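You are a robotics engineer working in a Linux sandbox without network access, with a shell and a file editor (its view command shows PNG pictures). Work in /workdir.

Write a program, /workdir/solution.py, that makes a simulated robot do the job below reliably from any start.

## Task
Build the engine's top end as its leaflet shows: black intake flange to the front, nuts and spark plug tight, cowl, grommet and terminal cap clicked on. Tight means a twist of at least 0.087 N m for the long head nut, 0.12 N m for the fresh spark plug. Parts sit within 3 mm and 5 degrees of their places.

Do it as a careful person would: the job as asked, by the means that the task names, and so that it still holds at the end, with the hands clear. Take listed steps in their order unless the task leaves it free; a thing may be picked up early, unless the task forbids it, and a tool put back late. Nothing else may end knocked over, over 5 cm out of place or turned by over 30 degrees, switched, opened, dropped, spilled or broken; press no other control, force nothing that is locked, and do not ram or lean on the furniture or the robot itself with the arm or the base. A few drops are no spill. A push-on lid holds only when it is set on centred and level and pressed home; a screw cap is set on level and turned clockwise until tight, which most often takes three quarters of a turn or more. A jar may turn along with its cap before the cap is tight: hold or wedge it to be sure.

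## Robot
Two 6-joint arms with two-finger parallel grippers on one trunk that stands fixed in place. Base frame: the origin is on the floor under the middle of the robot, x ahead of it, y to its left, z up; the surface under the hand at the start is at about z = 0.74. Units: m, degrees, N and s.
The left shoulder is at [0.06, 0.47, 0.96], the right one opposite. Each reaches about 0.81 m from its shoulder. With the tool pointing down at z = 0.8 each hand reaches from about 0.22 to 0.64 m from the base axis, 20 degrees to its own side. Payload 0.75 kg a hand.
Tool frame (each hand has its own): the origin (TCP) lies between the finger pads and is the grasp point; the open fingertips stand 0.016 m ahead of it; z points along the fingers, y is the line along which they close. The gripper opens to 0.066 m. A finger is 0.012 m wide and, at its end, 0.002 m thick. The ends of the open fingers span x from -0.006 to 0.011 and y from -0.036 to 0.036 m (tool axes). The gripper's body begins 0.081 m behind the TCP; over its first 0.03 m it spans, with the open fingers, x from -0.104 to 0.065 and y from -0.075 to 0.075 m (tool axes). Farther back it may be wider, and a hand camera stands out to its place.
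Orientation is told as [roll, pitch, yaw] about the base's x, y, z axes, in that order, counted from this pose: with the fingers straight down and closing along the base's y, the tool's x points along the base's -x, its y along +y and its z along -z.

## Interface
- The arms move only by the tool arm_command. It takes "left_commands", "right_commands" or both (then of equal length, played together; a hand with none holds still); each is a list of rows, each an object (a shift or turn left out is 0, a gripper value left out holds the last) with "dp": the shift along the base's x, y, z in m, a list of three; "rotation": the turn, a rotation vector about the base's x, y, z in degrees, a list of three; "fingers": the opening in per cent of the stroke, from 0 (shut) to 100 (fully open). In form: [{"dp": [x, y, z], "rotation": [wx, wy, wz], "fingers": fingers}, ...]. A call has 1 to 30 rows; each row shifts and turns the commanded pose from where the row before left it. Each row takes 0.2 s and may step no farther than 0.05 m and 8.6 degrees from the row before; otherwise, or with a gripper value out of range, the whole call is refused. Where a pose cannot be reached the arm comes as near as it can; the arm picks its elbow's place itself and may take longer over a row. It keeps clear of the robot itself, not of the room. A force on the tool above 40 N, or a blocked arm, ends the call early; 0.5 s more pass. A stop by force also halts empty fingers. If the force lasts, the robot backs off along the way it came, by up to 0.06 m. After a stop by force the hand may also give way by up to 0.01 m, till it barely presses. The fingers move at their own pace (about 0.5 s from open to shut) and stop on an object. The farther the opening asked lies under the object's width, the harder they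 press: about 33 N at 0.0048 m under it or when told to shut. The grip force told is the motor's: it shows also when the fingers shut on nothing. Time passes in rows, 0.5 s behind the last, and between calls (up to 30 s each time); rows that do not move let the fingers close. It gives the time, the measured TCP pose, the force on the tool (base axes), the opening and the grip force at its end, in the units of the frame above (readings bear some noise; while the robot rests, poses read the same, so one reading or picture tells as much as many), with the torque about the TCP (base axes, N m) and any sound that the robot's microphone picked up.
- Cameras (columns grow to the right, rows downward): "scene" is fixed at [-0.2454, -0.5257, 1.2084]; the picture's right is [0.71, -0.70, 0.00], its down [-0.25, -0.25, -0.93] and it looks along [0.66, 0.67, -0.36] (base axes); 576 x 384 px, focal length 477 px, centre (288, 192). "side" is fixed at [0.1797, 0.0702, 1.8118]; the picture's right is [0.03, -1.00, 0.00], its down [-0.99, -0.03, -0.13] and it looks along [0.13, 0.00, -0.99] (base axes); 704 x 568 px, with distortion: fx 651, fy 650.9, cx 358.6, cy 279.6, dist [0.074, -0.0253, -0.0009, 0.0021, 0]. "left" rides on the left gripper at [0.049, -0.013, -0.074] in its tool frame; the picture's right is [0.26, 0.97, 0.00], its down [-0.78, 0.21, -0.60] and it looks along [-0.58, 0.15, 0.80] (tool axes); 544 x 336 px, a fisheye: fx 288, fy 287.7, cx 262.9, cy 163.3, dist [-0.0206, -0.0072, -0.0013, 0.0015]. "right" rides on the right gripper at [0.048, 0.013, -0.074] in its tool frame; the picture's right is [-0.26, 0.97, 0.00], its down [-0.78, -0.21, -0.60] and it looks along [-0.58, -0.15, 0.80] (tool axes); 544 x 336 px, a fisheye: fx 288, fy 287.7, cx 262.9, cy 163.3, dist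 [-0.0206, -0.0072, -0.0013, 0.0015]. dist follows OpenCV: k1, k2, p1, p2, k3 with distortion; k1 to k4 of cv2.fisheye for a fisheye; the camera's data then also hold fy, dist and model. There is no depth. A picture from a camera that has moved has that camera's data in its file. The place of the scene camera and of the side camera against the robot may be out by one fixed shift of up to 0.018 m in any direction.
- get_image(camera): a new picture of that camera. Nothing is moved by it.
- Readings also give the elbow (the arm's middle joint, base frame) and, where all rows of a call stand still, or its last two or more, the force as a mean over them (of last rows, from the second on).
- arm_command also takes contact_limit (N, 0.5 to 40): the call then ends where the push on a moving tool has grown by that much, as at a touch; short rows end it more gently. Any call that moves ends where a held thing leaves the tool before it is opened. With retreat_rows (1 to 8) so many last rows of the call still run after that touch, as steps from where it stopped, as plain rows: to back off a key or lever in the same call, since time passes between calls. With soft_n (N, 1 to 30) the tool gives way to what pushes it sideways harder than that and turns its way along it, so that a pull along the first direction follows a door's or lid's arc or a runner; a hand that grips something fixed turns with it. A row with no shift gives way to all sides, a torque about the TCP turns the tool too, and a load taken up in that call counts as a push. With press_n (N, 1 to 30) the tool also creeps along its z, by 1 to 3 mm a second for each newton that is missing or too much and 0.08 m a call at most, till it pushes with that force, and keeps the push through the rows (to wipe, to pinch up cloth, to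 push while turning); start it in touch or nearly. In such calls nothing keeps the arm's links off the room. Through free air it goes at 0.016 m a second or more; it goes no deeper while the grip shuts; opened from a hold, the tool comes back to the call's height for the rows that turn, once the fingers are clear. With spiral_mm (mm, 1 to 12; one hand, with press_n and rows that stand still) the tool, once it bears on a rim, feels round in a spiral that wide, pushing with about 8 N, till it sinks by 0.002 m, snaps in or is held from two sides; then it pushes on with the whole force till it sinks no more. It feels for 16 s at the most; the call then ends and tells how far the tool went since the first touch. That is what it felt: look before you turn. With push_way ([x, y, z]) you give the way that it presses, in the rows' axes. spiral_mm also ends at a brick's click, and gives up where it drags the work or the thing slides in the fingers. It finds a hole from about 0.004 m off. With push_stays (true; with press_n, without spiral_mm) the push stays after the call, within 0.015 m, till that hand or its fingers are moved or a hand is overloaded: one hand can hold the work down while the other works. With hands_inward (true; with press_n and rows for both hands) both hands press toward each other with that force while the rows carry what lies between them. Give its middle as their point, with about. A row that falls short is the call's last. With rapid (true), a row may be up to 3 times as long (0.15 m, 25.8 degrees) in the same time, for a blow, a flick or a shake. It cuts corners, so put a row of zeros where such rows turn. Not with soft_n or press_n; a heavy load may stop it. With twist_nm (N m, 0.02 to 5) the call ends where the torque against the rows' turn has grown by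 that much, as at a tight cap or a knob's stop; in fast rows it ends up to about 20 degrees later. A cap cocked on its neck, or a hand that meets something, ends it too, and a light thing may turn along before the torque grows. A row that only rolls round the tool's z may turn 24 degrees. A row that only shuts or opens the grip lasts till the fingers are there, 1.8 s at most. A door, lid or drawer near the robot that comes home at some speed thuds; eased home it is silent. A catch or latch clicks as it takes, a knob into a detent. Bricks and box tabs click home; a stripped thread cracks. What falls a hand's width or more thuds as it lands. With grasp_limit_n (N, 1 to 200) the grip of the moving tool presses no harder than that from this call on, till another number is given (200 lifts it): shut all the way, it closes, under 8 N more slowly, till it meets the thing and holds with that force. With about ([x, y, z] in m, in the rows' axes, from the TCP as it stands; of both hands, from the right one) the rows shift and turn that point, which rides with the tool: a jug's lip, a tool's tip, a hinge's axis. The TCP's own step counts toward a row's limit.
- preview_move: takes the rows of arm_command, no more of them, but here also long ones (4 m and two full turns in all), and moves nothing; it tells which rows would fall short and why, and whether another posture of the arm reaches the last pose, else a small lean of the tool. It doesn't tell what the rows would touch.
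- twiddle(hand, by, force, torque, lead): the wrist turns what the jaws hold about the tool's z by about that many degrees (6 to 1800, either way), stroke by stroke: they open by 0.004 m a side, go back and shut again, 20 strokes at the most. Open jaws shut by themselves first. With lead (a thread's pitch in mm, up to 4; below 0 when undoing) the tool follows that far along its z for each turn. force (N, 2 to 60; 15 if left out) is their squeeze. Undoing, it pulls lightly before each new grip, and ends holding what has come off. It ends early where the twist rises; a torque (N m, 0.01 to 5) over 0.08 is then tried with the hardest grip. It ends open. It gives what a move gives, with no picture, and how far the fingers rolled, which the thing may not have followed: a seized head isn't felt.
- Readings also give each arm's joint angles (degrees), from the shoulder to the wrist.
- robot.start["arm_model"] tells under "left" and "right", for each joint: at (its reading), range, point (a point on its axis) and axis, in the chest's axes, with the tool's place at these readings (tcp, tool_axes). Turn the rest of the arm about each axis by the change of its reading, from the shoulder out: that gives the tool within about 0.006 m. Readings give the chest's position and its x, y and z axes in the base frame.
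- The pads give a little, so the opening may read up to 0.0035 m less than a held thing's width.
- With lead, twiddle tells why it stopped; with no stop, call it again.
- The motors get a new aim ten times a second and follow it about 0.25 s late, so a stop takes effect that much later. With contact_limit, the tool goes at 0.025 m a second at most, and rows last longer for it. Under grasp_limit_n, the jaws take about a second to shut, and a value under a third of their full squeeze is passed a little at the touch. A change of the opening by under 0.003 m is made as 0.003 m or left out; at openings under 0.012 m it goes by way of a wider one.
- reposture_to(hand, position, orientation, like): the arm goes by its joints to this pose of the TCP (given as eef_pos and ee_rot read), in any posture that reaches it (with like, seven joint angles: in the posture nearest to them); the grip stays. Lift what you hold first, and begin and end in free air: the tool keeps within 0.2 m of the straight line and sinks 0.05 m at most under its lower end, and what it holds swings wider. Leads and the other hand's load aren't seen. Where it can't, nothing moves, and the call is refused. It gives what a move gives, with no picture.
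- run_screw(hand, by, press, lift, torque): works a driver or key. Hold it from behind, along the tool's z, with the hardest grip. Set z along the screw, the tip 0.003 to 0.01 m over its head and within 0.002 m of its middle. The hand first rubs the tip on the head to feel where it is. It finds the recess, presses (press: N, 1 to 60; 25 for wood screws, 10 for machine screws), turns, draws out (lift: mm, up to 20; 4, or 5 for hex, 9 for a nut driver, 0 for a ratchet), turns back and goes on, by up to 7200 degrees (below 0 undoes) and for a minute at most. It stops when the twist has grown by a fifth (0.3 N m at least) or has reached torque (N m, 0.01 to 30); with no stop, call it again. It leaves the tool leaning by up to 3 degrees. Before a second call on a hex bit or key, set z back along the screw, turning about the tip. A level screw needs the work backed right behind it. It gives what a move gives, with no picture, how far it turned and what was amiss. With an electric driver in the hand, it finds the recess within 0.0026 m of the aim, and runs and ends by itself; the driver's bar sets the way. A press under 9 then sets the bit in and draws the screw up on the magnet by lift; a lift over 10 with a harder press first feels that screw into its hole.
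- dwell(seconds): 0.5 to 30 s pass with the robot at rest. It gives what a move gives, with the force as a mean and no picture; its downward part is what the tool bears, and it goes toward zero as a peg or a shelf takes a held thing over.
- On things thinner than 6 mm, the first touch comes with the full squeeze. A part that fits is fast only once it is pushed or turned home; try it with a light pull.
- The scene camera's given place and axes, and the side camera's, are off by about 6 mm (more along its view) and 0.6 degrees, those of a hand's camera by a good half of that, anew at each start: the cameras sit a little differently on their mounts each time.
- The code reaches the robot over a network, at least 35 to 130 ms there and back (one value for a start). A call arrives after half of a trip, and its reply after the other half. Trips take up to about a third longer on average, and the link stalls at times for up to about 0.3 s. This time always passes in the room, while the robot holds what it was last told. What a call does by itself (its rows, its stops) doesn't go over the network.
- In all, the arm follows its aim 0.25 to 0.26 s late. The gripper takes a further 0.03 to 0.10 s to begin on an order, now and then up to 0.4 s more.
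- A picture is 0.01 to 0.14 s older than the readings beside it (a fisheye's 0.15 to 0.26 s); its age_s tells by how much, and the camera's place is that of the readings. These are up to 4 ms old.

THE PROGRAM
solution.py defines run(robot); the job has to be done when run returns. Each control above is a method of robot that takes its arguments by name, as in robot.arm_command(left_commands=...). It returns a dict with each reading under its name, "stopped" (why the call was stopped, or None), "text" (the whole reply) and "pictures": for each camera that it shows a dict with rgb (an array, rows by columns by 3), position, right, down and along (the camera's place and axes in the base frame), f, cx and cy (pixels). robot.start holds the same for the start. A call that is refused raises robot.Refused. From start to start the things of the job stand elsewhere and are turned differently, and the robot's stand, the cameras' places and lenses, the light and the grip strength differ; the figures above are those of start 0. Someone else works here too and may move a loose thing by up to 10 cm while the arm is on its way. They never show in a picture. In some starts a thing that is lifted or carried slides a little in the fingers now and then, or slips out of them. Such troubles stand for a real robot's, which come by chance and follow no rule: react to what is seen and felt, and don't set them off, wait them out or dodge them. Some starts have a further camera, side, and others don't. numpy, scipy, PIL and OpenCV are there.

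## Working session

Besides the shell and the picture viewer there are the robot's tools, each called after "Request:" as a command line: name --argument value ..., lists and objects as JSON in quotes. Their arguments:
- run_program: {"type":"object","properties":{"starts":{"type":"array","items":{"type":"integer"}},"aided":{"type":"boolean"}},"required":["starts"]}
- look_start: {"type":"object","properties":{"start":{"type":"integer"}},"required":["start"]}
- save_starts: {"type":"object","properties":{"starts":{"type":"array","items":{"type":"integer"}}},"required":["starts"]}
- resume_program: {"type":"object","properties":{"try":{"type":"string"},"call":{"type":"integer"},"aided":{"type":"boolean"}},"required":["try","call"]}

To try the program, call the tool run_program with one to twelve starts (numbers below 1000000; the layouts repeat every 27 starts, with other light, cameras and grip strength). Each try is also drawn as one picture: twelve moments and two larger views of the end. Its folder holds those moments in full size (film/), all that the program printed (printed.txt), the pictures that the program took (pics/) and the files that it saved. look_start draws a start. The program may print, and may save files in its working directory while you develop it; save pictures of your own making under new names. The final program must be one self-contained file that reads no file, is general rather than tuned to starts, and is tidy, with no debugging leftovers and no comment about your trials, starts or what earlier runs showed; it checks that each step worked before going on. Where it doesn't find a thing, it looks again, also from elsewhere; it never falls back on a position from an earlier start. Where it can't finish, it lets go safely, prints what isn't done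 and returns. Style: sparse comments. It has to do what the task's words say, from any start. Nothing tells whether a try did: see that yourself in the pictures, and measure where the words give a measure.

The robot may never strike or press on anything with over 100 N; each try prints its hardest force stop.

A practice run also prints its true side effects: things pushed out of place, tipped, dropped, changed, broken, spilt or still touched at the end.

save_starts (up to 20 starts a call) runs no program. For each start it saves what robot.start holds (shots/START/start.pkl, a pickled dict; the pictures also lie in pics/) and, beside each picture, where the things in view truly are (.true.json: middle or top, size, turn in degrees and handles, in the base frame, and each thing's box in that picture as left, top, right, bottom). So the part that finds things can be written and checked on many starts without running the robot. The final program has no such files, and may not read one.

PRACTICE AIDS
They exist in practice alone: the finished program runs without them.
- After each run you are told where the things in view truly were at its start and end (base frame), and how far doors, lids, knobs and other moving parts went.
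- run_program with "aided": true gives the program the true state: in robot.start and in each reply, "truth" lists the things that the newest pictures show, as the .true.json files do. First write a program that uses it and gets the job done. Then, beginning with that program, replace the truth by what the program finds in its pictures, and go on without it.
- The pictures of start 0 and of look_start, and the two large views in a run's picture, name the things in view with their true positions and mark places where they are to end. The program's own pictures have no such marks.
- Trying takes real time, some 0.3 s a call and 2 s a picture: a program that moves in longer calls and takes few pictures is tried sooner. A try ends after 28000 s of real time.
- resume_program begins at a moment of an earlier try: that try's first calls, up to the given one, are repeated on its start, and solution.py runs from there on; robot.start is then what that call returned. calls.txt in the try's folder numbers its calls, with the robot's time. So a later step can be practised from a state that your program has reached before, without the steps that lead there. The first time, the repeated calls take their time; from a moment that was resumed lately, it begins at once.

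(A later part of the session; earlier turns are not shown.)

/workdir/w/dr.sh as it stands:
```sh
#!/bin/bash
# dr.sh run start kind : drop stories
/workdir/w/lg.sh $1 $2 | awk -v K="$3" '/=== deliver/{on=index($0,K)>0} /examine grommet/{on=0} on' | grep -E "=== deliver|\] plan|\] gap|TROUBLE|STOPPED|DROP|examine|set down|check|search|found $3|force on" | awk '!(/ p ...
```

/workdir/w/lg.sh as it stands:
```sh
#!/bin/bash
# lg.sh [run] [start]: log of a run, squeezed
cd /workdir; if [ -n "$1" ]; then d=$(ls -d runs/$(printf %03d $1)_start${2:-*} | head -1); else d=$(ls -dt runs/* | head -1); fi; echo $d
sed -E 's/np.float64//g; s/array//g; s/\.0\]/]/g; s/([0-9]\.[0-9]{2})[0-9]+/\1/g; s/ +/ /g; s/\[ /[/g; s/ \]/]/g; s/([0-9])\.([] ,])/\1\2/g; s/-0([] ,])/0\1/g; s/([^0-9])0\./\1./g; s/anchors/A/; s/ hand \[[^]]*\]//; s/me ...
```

```bash
cd /workdir; for s in 542 549 560 564; do echo -n "### $s"; w/dr.sh 60 $s nut 215; done; tail -3 runs/060_start542/log.txt | cut -c1-300
```

```text
### 542
#8@362|78 right 22 way 30 ; ex .82 l0 TRUE[-99 -139 8]; gap 9.4 32.8; DROP[-84 -125 55]; 
#8@393|81 f[.73 [-120 -120 5] 90]; right 68 way 79 ; ex .84 l91 TRUE[-120 -120 5]; gap 9.0 33.1; SEAT .60; 
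#9@461|95 right 187 way 33 stage [-103 -184 0]; ex .79 l89 ; right 156 way 80 stage [-95 -140 0]; gap 9.0 33.0; DROP[-70 -195 71]; 
#9@497|98 f[.7 [-58 -188 5] 89]; right 1983 way 82 stage [-170 -111 5] lean 90; ex .8 l90 ; right 2203 way 83 stage [-170 -111 5] lean 90; TROUBLE no arm can take the nut ; 
#9@523|104 right 2203 way 83 stage [-170 -111 5] lean 90; ex .85 l90 ; TROUBLE no arm can take the nut ; 
#9@532|106 right 2089 way 83 stage [-170 -111 5] lean 90; ex .78 l88 ; TROUBLE no arm can take the nut ; 
#9@541|108 right 2347 way 83 stage [-170 -111 5] lean 90; ex .84 l89 ; TROUBLE no arm can take the nut ; 
#9@550|110 right 2299 way 83 stage [-170 -111 5] lean 90; ex .85 l88 ; TROUBLE no arm can take the nut ; 
#9@559|112 right 2260 way 83 stage [-170 -111 5] lean 90; ex .78 l90 ; right 2143 way 82 stage [-170 -111 5] lean 90; TROUBLE no arm can take the nut ; 
#9@568|114 right 2143 way 82 stage [-170 -111 5] lean 90; ex .82 l90 ; right 2266 way 83 stage [-170 -111 5] lean 90; TROUBLE no arm can take the nut ; 
#9@577|116 right 2266 way 83 stage [-170 -111 5] lean 90; ex .87 l90 ; TROUBLE no arm can take the nut ; STOPPED the nut could not be fitted; 
#10@586|118 right 2193 way 83 stage [-170 -111 5] lean 90; ex .75 l89 ; TROUBLE no arm can take the nut ; 
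#10@595|120 right 2330 way 83 stage [-170 -111 5] lean 90; ex .82 l89 ; TROUBLE no arm can take the nut ; 
#10@604|122 right 2181 way 83 stage [-170 -111 5] lean 90; ex .75 l90 ; right 2218 way 82 stage [-170 -111 5] lean 90; TROUBLE no arm can take the nut ; 
#10@613|124 right 2218 way 82 stage [-170 -111 5] lean 90; ex .76 l90 ; TROUBLE no arm can take the nut ; 
#10@622|126 right 2179 way 82 stage [-170 -111 5] lean 90; ex .75 l90 ; right 2207 way 83 stage [-170 -111 5] lean 90; TROUBLE no arm can take the nut ; 
#10@631|128 right 2207 way 83 stage [-170 -111 5] lean 90; ex .74 l90 ; right 2088 way 82 stage [-170 -111 5] lean 90; TROUBLE no arm can take the nut ; 
#10@640|130 right 2088 way 82 stage [-170 -111 5] lean 90; ex .78 l90 ; TROUBLE no arm can take the nut ; 
#10@649|132 right 2269 way 82 stage [-170 -111 5] lean 90; ex .8 l90 ; TROUBLE no arm can take the nut ; 
#10@658|134 right 2302 way 82 stage [-170 -111 5] lean 90; ex .84 l90 ; TROUBLE no arm can take the nut ; STOPPED the nut could not be fitted; 
#11@667|136 right 78 way 32 ; ex .81 l89 ; right 85 way 62 ; gap 10.5 32.9; DROP[6 -98 87]; 
#11@695|139 f[.75 [-20 -84 5] 90]; right 129 way 58 ; ex .82 l91 ; right 111 way 79 ; gap 9.0 33.1; SEAT .69; 

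### 549
#8@425|92 right 20 way 27 ; ex .78 l0 TRUE[-14 -99 8]; right 19 way 28 ; gap 9.0 32.8; DROP[0 -69 157]; SEAT .23; !is not on its seat ; 
#8@473|97 f[.49 [-78 101 5] 91]; left 68 way 78 ; ex-; !gone; 
#8@502|102 s3F; s3F; s18F; s6T; s3F; s3F; s3F; s3F; s3F; s3F; s3F; s3F; s18F; STOPPED the nut cannot be found; 
#9@839|174 right 1 way 23 ; ex .78 l1 TRUE[-210 -165 8]; gap 9.0 32.9; DROP[-117 -84 92]; 
#9@870|177 f[.68 [-77 -121 5] 89]; right 43 way 31 ; ex .74 l92 TRUE[-77 -121 5]; gap 10.5 33.4; SEAT .70; 
#10@983|194 right 48 way 81 ; ex .77 l89 TRUE[-44 -206 5]; right 51 way 82 ; gap 9.0 33.3; DROP[-15 17 246]; SEAT .23; !is not on its seat ; 
#10@1029|199 s3F; s3F; s18F; f[.66 [204 -149 4] 91]; right 85 way 81 ; ex .71 l91 TRUE[204 -149 5]; gap 9.0 32.7; SEAT .73; 
#11@1198|234 right 47 way 80 ; ex .77 l90 TRUE[-204 -206 5]; gap 9.0 32.9; DROP[-44 -27 224]; SEAT .23; !is not on its seat ; 
#11@1242|239 f[.49 [-88 41 5] 89 .42 [-63 122 5] 90]; left 184 way 80 stage [-174 -56 0]; ex-; !gone; 
#11@1271|244 right 369 way 82 ; ex .42 l91 TRUE[-1 -63 14]; right 925 way 52 stage [31 -192 5] lean 90; !seems to have moved ; 
#11@1286|247 right 967 way 60 ; ex-; !gone; 
#11@1295|249 f[.7 [-111 -135 5] 91]; right 55 way 81 ; ex .76 l91 TRUE[-111 -135 5]; gap 9.0 32.6; SEAT .51; 

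### 560
#8@365|81 right 32 way 32 ; ex .84 l1 TRUE[-104 -181 8]; gap 9.1 32.9; DROP[-5 0 302]; SEAT .21; !is not on its seat ; 
#8@412|86 s3F; s3F; s18F; f[.42 [-146 102 6] 87]; left 112 way 62 ; ex-; !gone; 
#8@533|112 s6T; s3F; s3F; s3F; f[.44 [-131 102 5] 92]; left 149 way 58 ; ex-; !gone; 
#8@624|132 s3F; s3F; s3F; s18F; STOPPED the nut cannot be found; 
#9@760|163 right 15 way 29 ; ex .8 l1 TRUE[-189 -192 8]; gap 9.1 32.5; DROP[-86 -54 134]; 
#9@790|166 f[.64 [-111 -55 5] 89]; right 57 way 31 ; ex .79 l89 TRUE[-111 -55 5]; right 58 way 78 ; gap 17.5 .1; !missed the nut ; 
#9@855|173 right 83 way 78 ; ex .76 l89 TRUE[-111 -55 5]; gap 17.9 .0; !missed the nut ; 
#9@895|176 right 85 way 63 stage [-119 -96 0]; ex .76 l89 TRUE[-111 -55 5]; gap 10.3 32.7; SET; 
#9@951|180 left 10 way 28 ; ex .84 l0 TRUE[-113 -95 8]; gap 9.1 33.1; SEAT .78; 
#10@1005|191 right 125 way 80 stage [-95 -44 0]; ex .79 l90 TRUE[-115 -216 5]; gap 9.1 32.8; DROP[-71 -161 77]; 
#10@1037|194 f[.72 [-60 -154 5] 89 .41 [-137 35 5] 90]; right 106 way 79 ; ex .86 l90 TRUE[-60 -153 5]; gap 9.1 33.7; SEAT .61; 
#11@1109|209 left 95 way 78 ; ex .84 l90 TRUE[-44 -94 5]; gap 9.1 33.1; DROP[-25 -87 187]; 
#11@1162|212 f[.49 [69 -141 5] 91]; right 136 way 80 stage [-95 -176 0]; ex .76 l91 TRUE[70 -141 5]; gap 10.3 32.7; SET; 
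#11@1222|220 right 17 way 30 ; ex .83 l1 TRUE[-94 -176 8]; gap 9.1 32.9; SEAT .76; 

### 564
#8@317|74 left 8 way 26 ; ex .84 l0 TRUE[-199 -231 8]; gap 9.0 33.1; DROP[-85 -145 118]; 
#8@351|77 f[.72 [-74 -240 5] 91]; left 162 way 83 ; ex .67 l90 TRUE[-73 -240 5]; gap 8.8 33.4; SEAT .81; 
#9@427|92 right 48 way 28 stage [-119 -44 0]; ex .87 l0 TRUE[16 -108 8]; gap 9.0 32.9; DROP[-10 -95 33]; 
#9@459|95 f[.81 [-3 -101 8] 1]; left 24 way 30 ; ex .66 l1 TRUE[-3 -100 8]; left 23 way 31 ; gap 9.2 33.1; !does not go on ; SET; 
#9@618|111 left 2 way 23 ; ex .73 l1 TRUE[-121 85 8]; gap 9.2 33.4; SEAT .79; 
#10@674|122 left 28 way 30 ; ex .74 l1 TRUE[-111 -283 8]; gap 9.0 32.7; DROP[-23 -4 258]; SEAT .17; !is not on its seat ; 
#10@719|127 f[.69 [-78 83 5] 91]; left 51 way 82 ; ex .78 l91 TRUE[-77 83 5]; left 59 way 80 ; gap 10.3 32.8; SEAT .79; 
#11@789|141 left 57 way 32 ; ex .77 l89 TRUE[-81 -138 5]; gap 10.3 32.9; DROP[-12 -60 154]; SEAT .24; !is not on its seat ; 
#11@833|146 f[.65 [-81 -13 5] 90]; left 220 way 62 ; ex .71 l91 TRUE[-81 -13 5]; gap 17.6 .1; !missed the nut ; 
#11@894|152 left 362 way 62 ; ex .75 l91 TRUE[-82 -14 5]; left 367 way 83 stage [-72 124 5] lean 90; gap 9.0 33.1; SET; 
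#11@934|156 left 53 way 79 ; ex .74 l89 TRUE[-62 119 5]; gap 9.0 32.4; SEAT .28; !is not on its seat ; 
#11@993|165 s3F; s3F; s18F; f[.41 [-187 18 5] 91]; left 375 way 84 stage [-64 136 5] lean 90; ex .53 l91 TRUE[-20 20 162]; left 78 way 80 ; !seems to have moved ; 
#11@1126|194 left 87 way 80 ; ex .45 l94 TRUE[-20 20 162]; left 54 way 79 ; gap 20.2 11.6; !arm was stopped on its way ; 
#11@1157|197 left 51 way 62 ; ex .42 l94 TRUE[-20 20 162]; left 54 way 32 ; gap 22.4 20.6; !missed the nut ; 
#11@1185|200 left 46 way 15 ; ex-; !gone; STOPPED the nut could not be fitted; 

[759|149] land 2 [-0.2 -0.3  0.1] [0.7 0.2 2.1] q2 81 lively 5.4 F [-2. -1.  5.]
[763|151] measure 0.73/89 0.70/93 anchors 0.68 0.72 hand [ 0.2 -0.1 -0.1  0.2  1.1 -0.4] grip [ 3.   0.1  2.6  0.3 -0.2 -0.8] at [ 20.1 -20.2 153.7] lean 0.4 gap 9.0 F [-8. -9.  0.] unseen
[771|153] check nut 0.69 [ 0.2 -0.3  8.4] lean 0.9 yaw -19 unseen
```

```bash
cd /workdir/w; ls; ls src; wc -l src/*; cat build.sh; cat src/m_hands.py
```

```text
__pycache__
a.png
a1.py
a2.py
a3.py
a4.py
a5.py
a6.py
a7.py
a8.py
b.png
b50.py
b51.py
b52.py
b56.py
b57.py
b58.py
b59.py
b60.py
base0.py
base1.py
base2.py
build.sh
cal.pkl
cal2.pkl
cal3.pkl
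dev.py
devhook.py
dr.sh
e1.py
e10.py
e2.py
e3.py
e4.py
e5.py
e6.py
e7.py
e8.py
e9.py
ed.py
eng.pkl
f1.py
f2.py
fit0.py
full.py
g1.py
g2.py
g3.py
g4.py
g5.py
g6.py
h1.py
h2.py
h3.py
h4.py
h5.py
h6.py
h7.py
h8.py
i1.py
i2.py
i3.py
i4.py
i5.py
i6.py
i7.py
k1.py
k2.py
kin.py
l2.py
l3.py
lab.py
lg.sh
lint.py
lr.sh
lw.py
m.png
m1.png
m2.png
mask.pkl
mont.py
p1.py
p2.py
p3.py
pl.py
pz.py
q1.py
q2.py
q3.py
q4.py
q5.py
q6.py
q7.py
q8.py
q9.py
r1.py
r10.py
r2.py
r3.py
r4.py
r5.py
r6.py
r7.py
r8.py
r9.py
sets.pkl
sh.py
slips.py
sm.py
solution_052.py
src
src_049b
src_052b
src_057
src_059
src_old1
t1.py
t2.py
t3.py
t4.py
t5.py
t6.py
t7.py
t8.py
t9.py
tc.py
th.py
tip.pkl
tr.py
trace.py
u1.py
u2.py
u3.py
u4.py
u5.py
u6.py
u7.py
v1.py
v2.py
v3.py
v4.py
v5.py
v6.py
w1.py
w2.py
w3.py
w4.py
w5.py
w6.py
w7.py
w8.py
wa.sh
wc.py
wm.py
wm0.pkl
wm1.pkl
wm2.py
wm3.py
x1.py
x10.py
x11.py
x12.py
x13.py
x2.py
x3.py
x4.py
x5.py
x6.py
x7.py
x8.py
x9.py
xm.py
y1.py
y2.py
y3.py
y4.py
y5.py
y6.py
y7.py
y8.py
y9.py
z1.py
a_geom.py
b_solid.py
c_parts.py
d_vision.py
e_arm.py
f_room.py
g_find.py
h_start.py
j_bench.py
k_plan.py
m_hands.py
n_run.py
   140 src/a_geom.py
   134 src/b_solid.py
   257 src/c_parts.py
   200 src/d_vision.py
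   267 src/e_arm.py
   150 src/f_room.py
   219 src/g_find.py
   123 src/h_start.py
   196 src/j_bench.py
   119 src/k_plan.py
   332 src/m_hands.py
   162 src/n_run.py
  2299 total
#!/bin/bash
# build.sh [exp file]: dev build; without an argument the final program
cd /workdir; cat w/src/[a-y]_*.py > solution.py
if [ -n "$1" ]; then cat w/devhook.py "$@" >> solution.py; fi
python -c "import ast;ast.parse(open('solution.py').read())"


# ---------------------------------------------------------------- handling

PINCH = {WASHER: 3.0, BASE_GASKET: 1.6, COPPER_GASKET: 1.1}
TIGHTENING_GRIP = {NUT: 26, PLUG: 20}
PRESS_GAP = {COWL: 30.7, GROMMET: 27.5, CAP: 3.0}


def between_pads(shape, grip, gap):
    """Whether a shape that sat like this in the hand would touch the pads."""
    x, y, z = (carry(grip, shape.edges[:, :3]) - TIP).T
    return ((np.abs(y) > gap / 2 - 1.5) & (z < 0.5) & (x > 0.36 * z - 5.5) & (x < 5.5 - 0.2 * z)).any()


def swivels(part):
    """A held part's pose in the hand, and the poses that it may have turned to."""
    pivot = shift(*TIP - [0, 0, 3])
    tilts = pivot @ turn('y', sorted(range(-48, 49, 6), key=abs)) @ inverse(pivot)
    return np.concatenate([tilts @ part.local @ turn('z', yaw) for yaw in ((0, 30) if part.kind.period == 60 else (0,))])


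def register(views, anchors, blockers, fingers=None):
    """Finds the hands of these views against the anchors. Barrel and head have some play on the studs while these show."""
    free = {view.hand: (view.hand.local, spread(0.25, 0.8)) for view in views}
    kinds = [getattr(body, 'kind', None) for body in anchors]
    if NUT not in kinds and len(views) > 1:
        free.update({body: (body.local, spread([0.01, 0.01, 0.3], [0.3, 0.3, 0.01])) for body, kind in zip(anchors, kinds) if kind in (BARREL, HEAD)})
    pairs = [(view, body) for view in views for body in anchors] + [(view, fingers) for view in views[1:] if fingers]
    refine(pairs, free, blockers, (7, 5, 4, 3, 2, 1.5))
    return pairs, free


def measure(arm, watcher, anchors):
    """Finds the hand against the anchors, and the held part in the hand."""
    part, before, own = arm.held, arm.held.local, arm.look()
    views = [own] + ([watcher.look()] if watcher else [])
    part.parent, fingers = own.hand, Frame(np.eye(4), hand_shape(own.gap), own.hand)
    known, free = register(views, anchors, [fingers, part], fingers)
    give = 0.3 if part.kind is WASHER else 1.5
    pairs, loose, reach = [(view, part) for view in views], spread([2, 5, 2], [give, 0.7, give]), 3 + part.kind.radius / 3
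    search(part, views, anchors + [fingers], swivels(part), box_grid(reach / 14, reach, 0.8, reach), loose)
    free[part] = part.local, loose
    support = refine(known + pairs, free, [fingers], (1.5, 1.5, 1.5))[0]
    shot(views, [part, fingers] + anchors, part)
    log('measure', ' '.join('%.2f/%d' % support[k] for k in pairs), 'anchors', ' '.join('%.2f' % share({k: v for k, v in support.items() if k[0] is w and k[1] is not part} or {0: (0, 0)}) for w in views), 'hand', offset(own.hand.local, free[own.hand][0]).round(1), 'grip', offset(part.local, before).round(1), 'at', part.pose[:3, 3].round(1), 'lean %.1f gap %.1f' % (lean(part.pose), own.gap), 'F', arm.reading('force').round(), error_of(part))
    part.parent = arm
    for view in views:
        view.arm.trust(view)
    if share({pair: support[pair] for pair in pairs}) < 0.3:
        part.local = before
        raise Trouble(f'the {part.kind.name} does not show in the fingers')


def lift(arm, height):
    arm.steer(shift(z=height) @ arm.hand)


def release(arm):
    part = arm.held
    arm.relax()
    part.local, part.parent, arm.held = part.pose, None, None
    arm.fingers(arm.gap + 9)
    lift(arm, max(carry(part.pose, part.shape.corners)[:, 2].max() - carry(arm.hand, TIP)[2], 0) + 16)


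def come_down(arm, T, away):
    """Lowers the open fingers to T. Where they land on something, they try again a step further away."""
    for k in range(4):
        miss = arm.land(T, 5 + 3 * norm(away))
        if miss[2] > 3.6:
            T = shift(*away) @ T
        if norm(miss[:2]) < 1.3 and -2 < miss[2] < 1.2 + 1.2 * min(k, 2) or miss[2] > 10:
            break
    return miss[2] < 3.6


def touch_down(arm, T):
    """Rests the fingertips on the surface at T."""
    depth = 1.8
    for _ in range(5):
        miss = arm.land(shift(z=-depth) @ T, 3.5 + depth)
        if miss[2] < 0.9:
            depth += 0.8
        elif norm(miss[:2]) < 1.2:
            break


def pick(bench, arm, part, way, twin, views):
    kind, relief = part.kind, bench.relief()
    grasp, width, pinch = kind.tools[way], kind.widths[way], kind.pinched[way]
    T = part.pose @ twin @ grasp
    rise = max(relief.reach_depth(arm, arm.calibration.joints(T), 6), carry(part.pose, part.shape.corners)[:, 2].max() - carry(T, TIP)[2]) + 12
    travel(arm, arm.reach(shift(z=rise) @ T), relief)
    view, around = arm.look(), neighbours(bench.bodies(), part.middle)
    fit(part, views + [view], around, spread(2, 1.5))
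    part.settle()
    support, count = refine([(view, part)], {}, around, (1.5,))[0][view, part]
    log('last look %.2f/%d' % (support, count), offset(view.hand.local, arm.hand).round(1), error_of(part))
    if support < 0.6 * part.sure and count > 15 and not part.doubted:
        shot([view], [part], part)
        part.doubted = True
        raise Trouble(f'the {kind.name} seems to have moved')
    arm.trust(view)
    part.local = part.local @ twin
    T = part.pose @ grasp
    if kind.lies:
        T = shift(z=np.clip(0.5 - carry(T, finger_skin(round(width) + 8, 4))[:, 2].min(), 0, 2.5)) @ T
    arm.fingers(width + (5.5 if pinch else 8))
    arm.steer(shift(z=11) @ T)
    bench.tried.append(T)
    if pinch:
        touch_down(arm, T)
        arm.fingers(width - PINCH[kind], 200)  # a limit would stall the fingers on the surface
    elif come_down(arm, T, 1.7 * part.pose[:2, 2] * np.sign(part.pose[2, 2]) * (kind is WASHER)):
        arm.fingers(width - 4 if kind is GROMMET else 0, kind.squeeze)
    log('gap %.1f for' % arm.gap, width, 'force', arm.reading('grip_force'), 'miss', arm.miss(T).round(1))
    if not width - 5 < arm.gap < width + 2 + 0.1 * width * (kind.period == 60) or arm.reading('grip_force') < 1.5:
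        arm.fingers(width + 8)
        lift(arm, rise)
        raise Trouble(f'the fingers missed the {kind.name}')
    on_engine = part.foot > DECK - 10
    part.local = inverse(arm.hand) @ part.pose
    part.local[1, 3] = inverse(grasp)[1, 3]
    part.parent, part.doubted, arm.held, arm.held_gap = arm, False, part, arm.gap
    lift(arm, bench.relief().depth(part.pose[None, :3, 3], 30) + 12 if on_engine else rise + 8)


def set_down(bench, arm, goal, look=True):
    part, relief = arm.held, bench.relief()

    def lowest():
        T = goal @ inverse(part.local)
        fingers = carry(T, finger_skin(round(arm.gap) + 3, 4))
        return shift(z=max(relief.depth(fingers, 0), relief.arm_depth(arm, arm.joints(T)) - 2)) @ T
    travel(arm, arm.reach(shift(z=22) @ lowest()), relief)
    if look and part.kind is not WASHER:
        measure(arm, None, neighbours(bench.bodies(), goal[:3, 3], 110))
    arm.land(shift(z=-1) @ lowest(), 6)
    log('set down', offset(part.pose, goal).round(1), 'F', arm.reading('force').round())
    release(arm)
    part.local = shift(*(part.middle - carry(goal, [0, 0, part.kind.height / 2]))[:2]) @ goal


def watch(bench, arm, poses):
    """Puts the other arm where its camera has a good view of the held part as this arm brings it to these poses."""
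    part, watcher, relief = arm.held, bench.rig.other(arm), bench.relief()
    target = carry(poses[0], [0, 0, min(part.kind.height / 2, 8)])
    views, grid = camera_poses(watcher, target, [170, 200, 240], np.arange(10, 61, 10),
                               heading(target - watcher.base[:3, 3]) + np.arange(-60, 61, 15), [-40, 0, 40])
    Q, hand = watcher.calibration.joints(views), poses[0] @ inverse(part.local)
    ok = np.flatnonzero(joint_margin(Q) > 4)
    for pose in poses:
        ok = ok[apart(watcher, Q[ok], arm, arm.calibration.joints(pose @ inverse(part.local))) > 15] if len(ok) else ok
    ok = ok[relief.reach_depth(watcher, Q[ok], 10) == 0] if len(ok) else ok
    if not len(ok):
        return None
    own = unit(target - carry(hand, arm.mount[:3, 3]))
    blockers = [Frame(hand, hand_shape(arm.gap))] + bench.stack()
    points = carry(poses[0], part.shape.edges[::len(part.shape.edges) // 60 + 1, :3])
    cost = {}
    for i in ok:
        if tuple(grid[i, :3]) not in cost:
            eye = carry(views[i], watcher.mount[:3, 3])
            cost[tuple(grid[i, :3])] = (100 * np.any([hidden(body, points, eye) for body in blockers], 0).mean()
                                        + 40 * (unit(target - eye) @ own) ** 2 + 0.15 * grid[i, 0] + 0.4 * abs(grid[i, 1] - 28))
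    for i in sorted(ok, key=lambda i: cost[tuple(grid[i, :3])] + 0.1 * abs(grid[i, 3]))[:12:2]:
        if route(watcher, Q[i], relief)[1] < 3:
            log('watch', grid[i].round(), round(cost[tuple(grid[i, :3])]))
            travel(watcher, Q[i], relief)
            return watcher
    return None


def swing(arm, pose, tool, start, end):
    """Joint readings that carry the tool clockwise round a part's axis, from one angle to another."""
    angles = np.linspace(start, end, int(abs(end - start) / 7.6) + 2)[1:]
    return [q for q in arm.joints(pose @ turn('z', -angles) @ tool) if joint_margin(q) > -4]


def has_entered(part, seat, top):
    depth, aside, slant = top - part.foot, norm((part.pose - seat.pose)[:2, 3]), lean(part.pose)
    if part.kind is WASHER:
        return depth > 0.6 + 0.5 * aside + 0.06 * slant and aside < 2 and slant < 20
    spare = depth - min(top - seat.z - seat.drop - 2.3, 2)
    return spare > 0 and aside < min(1.8 + 0.4 * spare, 2.8 if part.kind.radius < 15 else 5) and slant < 7


def lower(bench, arm, seat, goal):
    """Brings the held part over its seat and threads it down to where it can be let go. Gives the arm that watched."""
    part, stack, end = arm.held, bench.stack(), seat.z + seat.drop

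    def at(z, aside=(0, 0)):
        yaw = heading((part.pose if part.kind.period in (0, 60) else goal)[:, 0])
        return shift(*goal[:2, 3] + aside, z) @ turn('z', yaw)

    def descend(z):
        for stop in np.linspace(part.foot, z, max(int((part.foot - z + 28) / 30), 0) + 1)[1:]:
            arm.steer(at(stop) @ inverse(part.local))
            measure(arm, watcher, stack)
            if part.foot > stop + 8:
                raise Trouble(f'the {part.kind.name} sticks on its way down')

    grip = part.local
    travel(arm, arm.reach(shift(z=seat.clear + 16 - goal[2, 3]) @ goal @ inverse(grip)), bench.relief())
    watcher = watch(bench, arm, [at(seat.gates[0][0] + 8), at(seat.clear + 16), goal] + [goal @ turn('z', -60)] * bool(seat.lead))
    measure(arm, watcher, stack)
    for top, bottom in seat.gates:
        descend(top + 9)
        for k in range(8):
            if lean(inverse(grip) @ part.local) > 22:
                raise Trouble(f'the {part.kind.name} has turned in the fingers')
            aside = 0.35 * np.sqrt(k) * np.array([np.cos(2.4 * k), np.sin(2.4 * k)])
            T, height = at(bottom, aside) @ inverse(part.local), top + 3.5 - bottom
            log('hover', k)
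            if top == seat.gates[0][0]:
                arm.land(T, height, 0.6)
            else:
                arm.step(shift(z=height) @ T)
                arm.step(T)
            if seat.lead:
                arm.follow(swing(arm, at(bottom + 1), inverse(part.local), 0, 60))
            elif part.kind.squeeze > 20:
                arm.feel(T)
            measure(arm, watcher, stack)
            if has_entered(part, seat, top):
                break
            lift(arm, top + 6 - part.foot)
            if seat.lead and part.foot < top:  # the thread holds it
                break
        else:
            raise Trouble(f'the {part.kind.name} does not go on')
    if not seat.lead:
        descend(end)
    return watcher


def find_on_seat(seat, views, stack):
    """Finds the seat's part on or just over its seat. Gives the share of its edges that the best two views show."""
    part, loose = seat.part, spread([1.5, 1.5, 5], 1)
    register(views, [body for body in stack if body is not part], [part])
    level = seat.pose @ turn('z', heading(part.pose[:, 0]))
    guesses = [level, part.pose]
    if seat.lead:
        guesses += list(level @ turn('z', np.array([15, 30, 45])))
    if part.kind is WASHER:
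        guesses += [level @ turn('z', way) @ turn('y', angle) @ turn('z', -way) for angle in (18, 33) for way in range(0, 360, 45)]
        stack, loose = stack + [Frame(seat.pose, Shape(rod(4.4, -0.5, 12)))], spread([2, 2, 5], 0.4)  # its hole tells nothing
    search(part, views, stack, guesses, box_grid(0.4, 1.2, 1.2, seat.drop / 2 + 1.5) + [0, 0, seat.drop / 2 + 1], loose)
    support = refine([(view, part) for view in views], {}, stack, (1.5,))[0]
    return share(dict(sorted(support.items(), key=lambda item: share(dict([item])))[-2:]))


def best_tool(bench, part, place, tools, widths, costs, stroke=False):
    """The arm, the turn about a place and the tool that suit best for working on a mounted part."""
    relief, options = bench.relief([part]), []
    for arm in bench.rig.arms:
        cost = effort(arm, place @ EVERY_15[:, None] @ tools, widths, 30, relief, relief) + costs
        cost = over_a_stroke(cost) if stroke else cost
        options.append((cost.min(), arm, *np.unravel_index(cost.argmin(), cost.shape)))
    cost, arm, i, way = min(options, key=lambda option: option[0])
    log('best tool', arm.side, round(cost), 'yaw', 15 * i, 'tilt %.0f' % lean(tools[way] @ DOWN))
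    if np.isinf(cost):
        raise Trouble(f'no arm can work on the {part.kind.name}')
    return arm, EVERY_15[i], way


def approach(bench, arm, T):
    """Brings the empty hand over T and finds it there against the engine."""
    bench.park(bench.rig.other(arm))
    arm.fingers(WIDE)
    relief = bench.relief()
    travel(arm, arm.reach(shift(z=relief.reach_depth(arm, arm.calibration.joints(T), 6) + 14) @ T), relief)
    view = arm.look()
    before = view.hand.local
    bench.learn(view)
    log('approach', offset(view.hand.local, before).round(1))


def tighten(bench, seat):
    """Runs a nut or plug down in strokes of a sixth of a turn. Once it is tight, the fingers ride up on its corners."""
    part, kind = seat.part, seat.kind
    flats = kind.widths[0]
    ways = kind.widths == flats
    z, tools = min(part.foot, seat.z + seat.drop), kind.tools[ways]
    arm, yaw, way = best_tool(bench, part, seat.pose, tools, kind.widths[ways] + 2, kind.costs[ways], stroke=True)
    tool, opening = tools[way], flats + 9.5

    def place():
        return shift(z=z - seat.z) @ seat.pose @ yaw
    begin = (heading(yaw[:, 0]) - heading(part.pose[:, 0])) % 60
    approach(bench, arm, place() @ turn('z', -begin) @ tool)
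    arm.fingers(opening)
    arm.steer(place() @ turn('z', -begin) @ tool)
    arm.follow([0] + swing(arm, place(), tool, begin, 60) + [opening] + swing(arm, place(), tool, 60, 0), grasp_limit_n=12)
    narrowest, stalls, gaps = flats - 0.3, 0, [0]
    for stroke in range(int(6 * seat.drop / seat.lead) + 30):
        if norm(arm.miss(place() @ tool)) > 1.2:
            arm.step(place() @ tool)
        pause = 53 if stroke % 2 else 23
        arm.follow([0] + swing(arm, place(), tool, 0, pause), grasp_limit_n=TIGHTENING_GRIP[kind] if stalls else 12)
        gaps.append(arm.gap)
        arm.follow(swing(arm, place(), tool, pause, 60) + [opening] + swing(arm, place(), tool, 60, 0))
        stalls = stalls + 1 if max(gaps[-2:]) > narrowest + 0.055 * flats else 0
        narrowest, z = min(narrowest, gaps[-1]), max(z - seat.lead / 6, seat.z)
        if stalls == 5 or gaps[-1] < flats - 3:
            break
    log('strokes', len(gaps), ' '.join('%.1f' % g for g in gaps))
    lift(arm, kind.height + 10)
    part.local = place()
    return stalls == 5


def press_home(bench, seat, limit):
    """Presses on the top of a part with both fingertips."""
    part, gap = seat.part, PRESS_GAP[seat.kind]
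    corner, tilts = TIP + [4.7, 0, 0], np.arange(12, 61, 6)
    tools = tool_pose((0, 0, part.kind.height), 0, tilts) @ shift(*-corner)
    place = shift(*part.pose[:3, 3])
    arm, yaw, way = best_tool(bench, part, place, tools, np.full(len(tools), gap - 7), 0.5 * tilts)
    T = place @ yaw @ tools[way]
    approach(bench, arm, T)
    arm.fingers(gap)
    arm.steer(shift(z=11) @ T)
    arm.land(shift(z=-1) @ T, 6, 0.6)
    for _ in range(16):
        force, miss = arm.reading('force'), carry(arm.hand, corner) - carry(T, corner)
        log('press', miss.round(1), force.round(), bench.rig.clicks)
        if force[2] > (20 if bench.rig.clicks > seat.clicks else limit) or miss[2] < -9 or not arm.shove(corner, np.r_[0.4 * force[:2], -3.5]):
            break
    arm.relax()
    lift(arm, 30)
```

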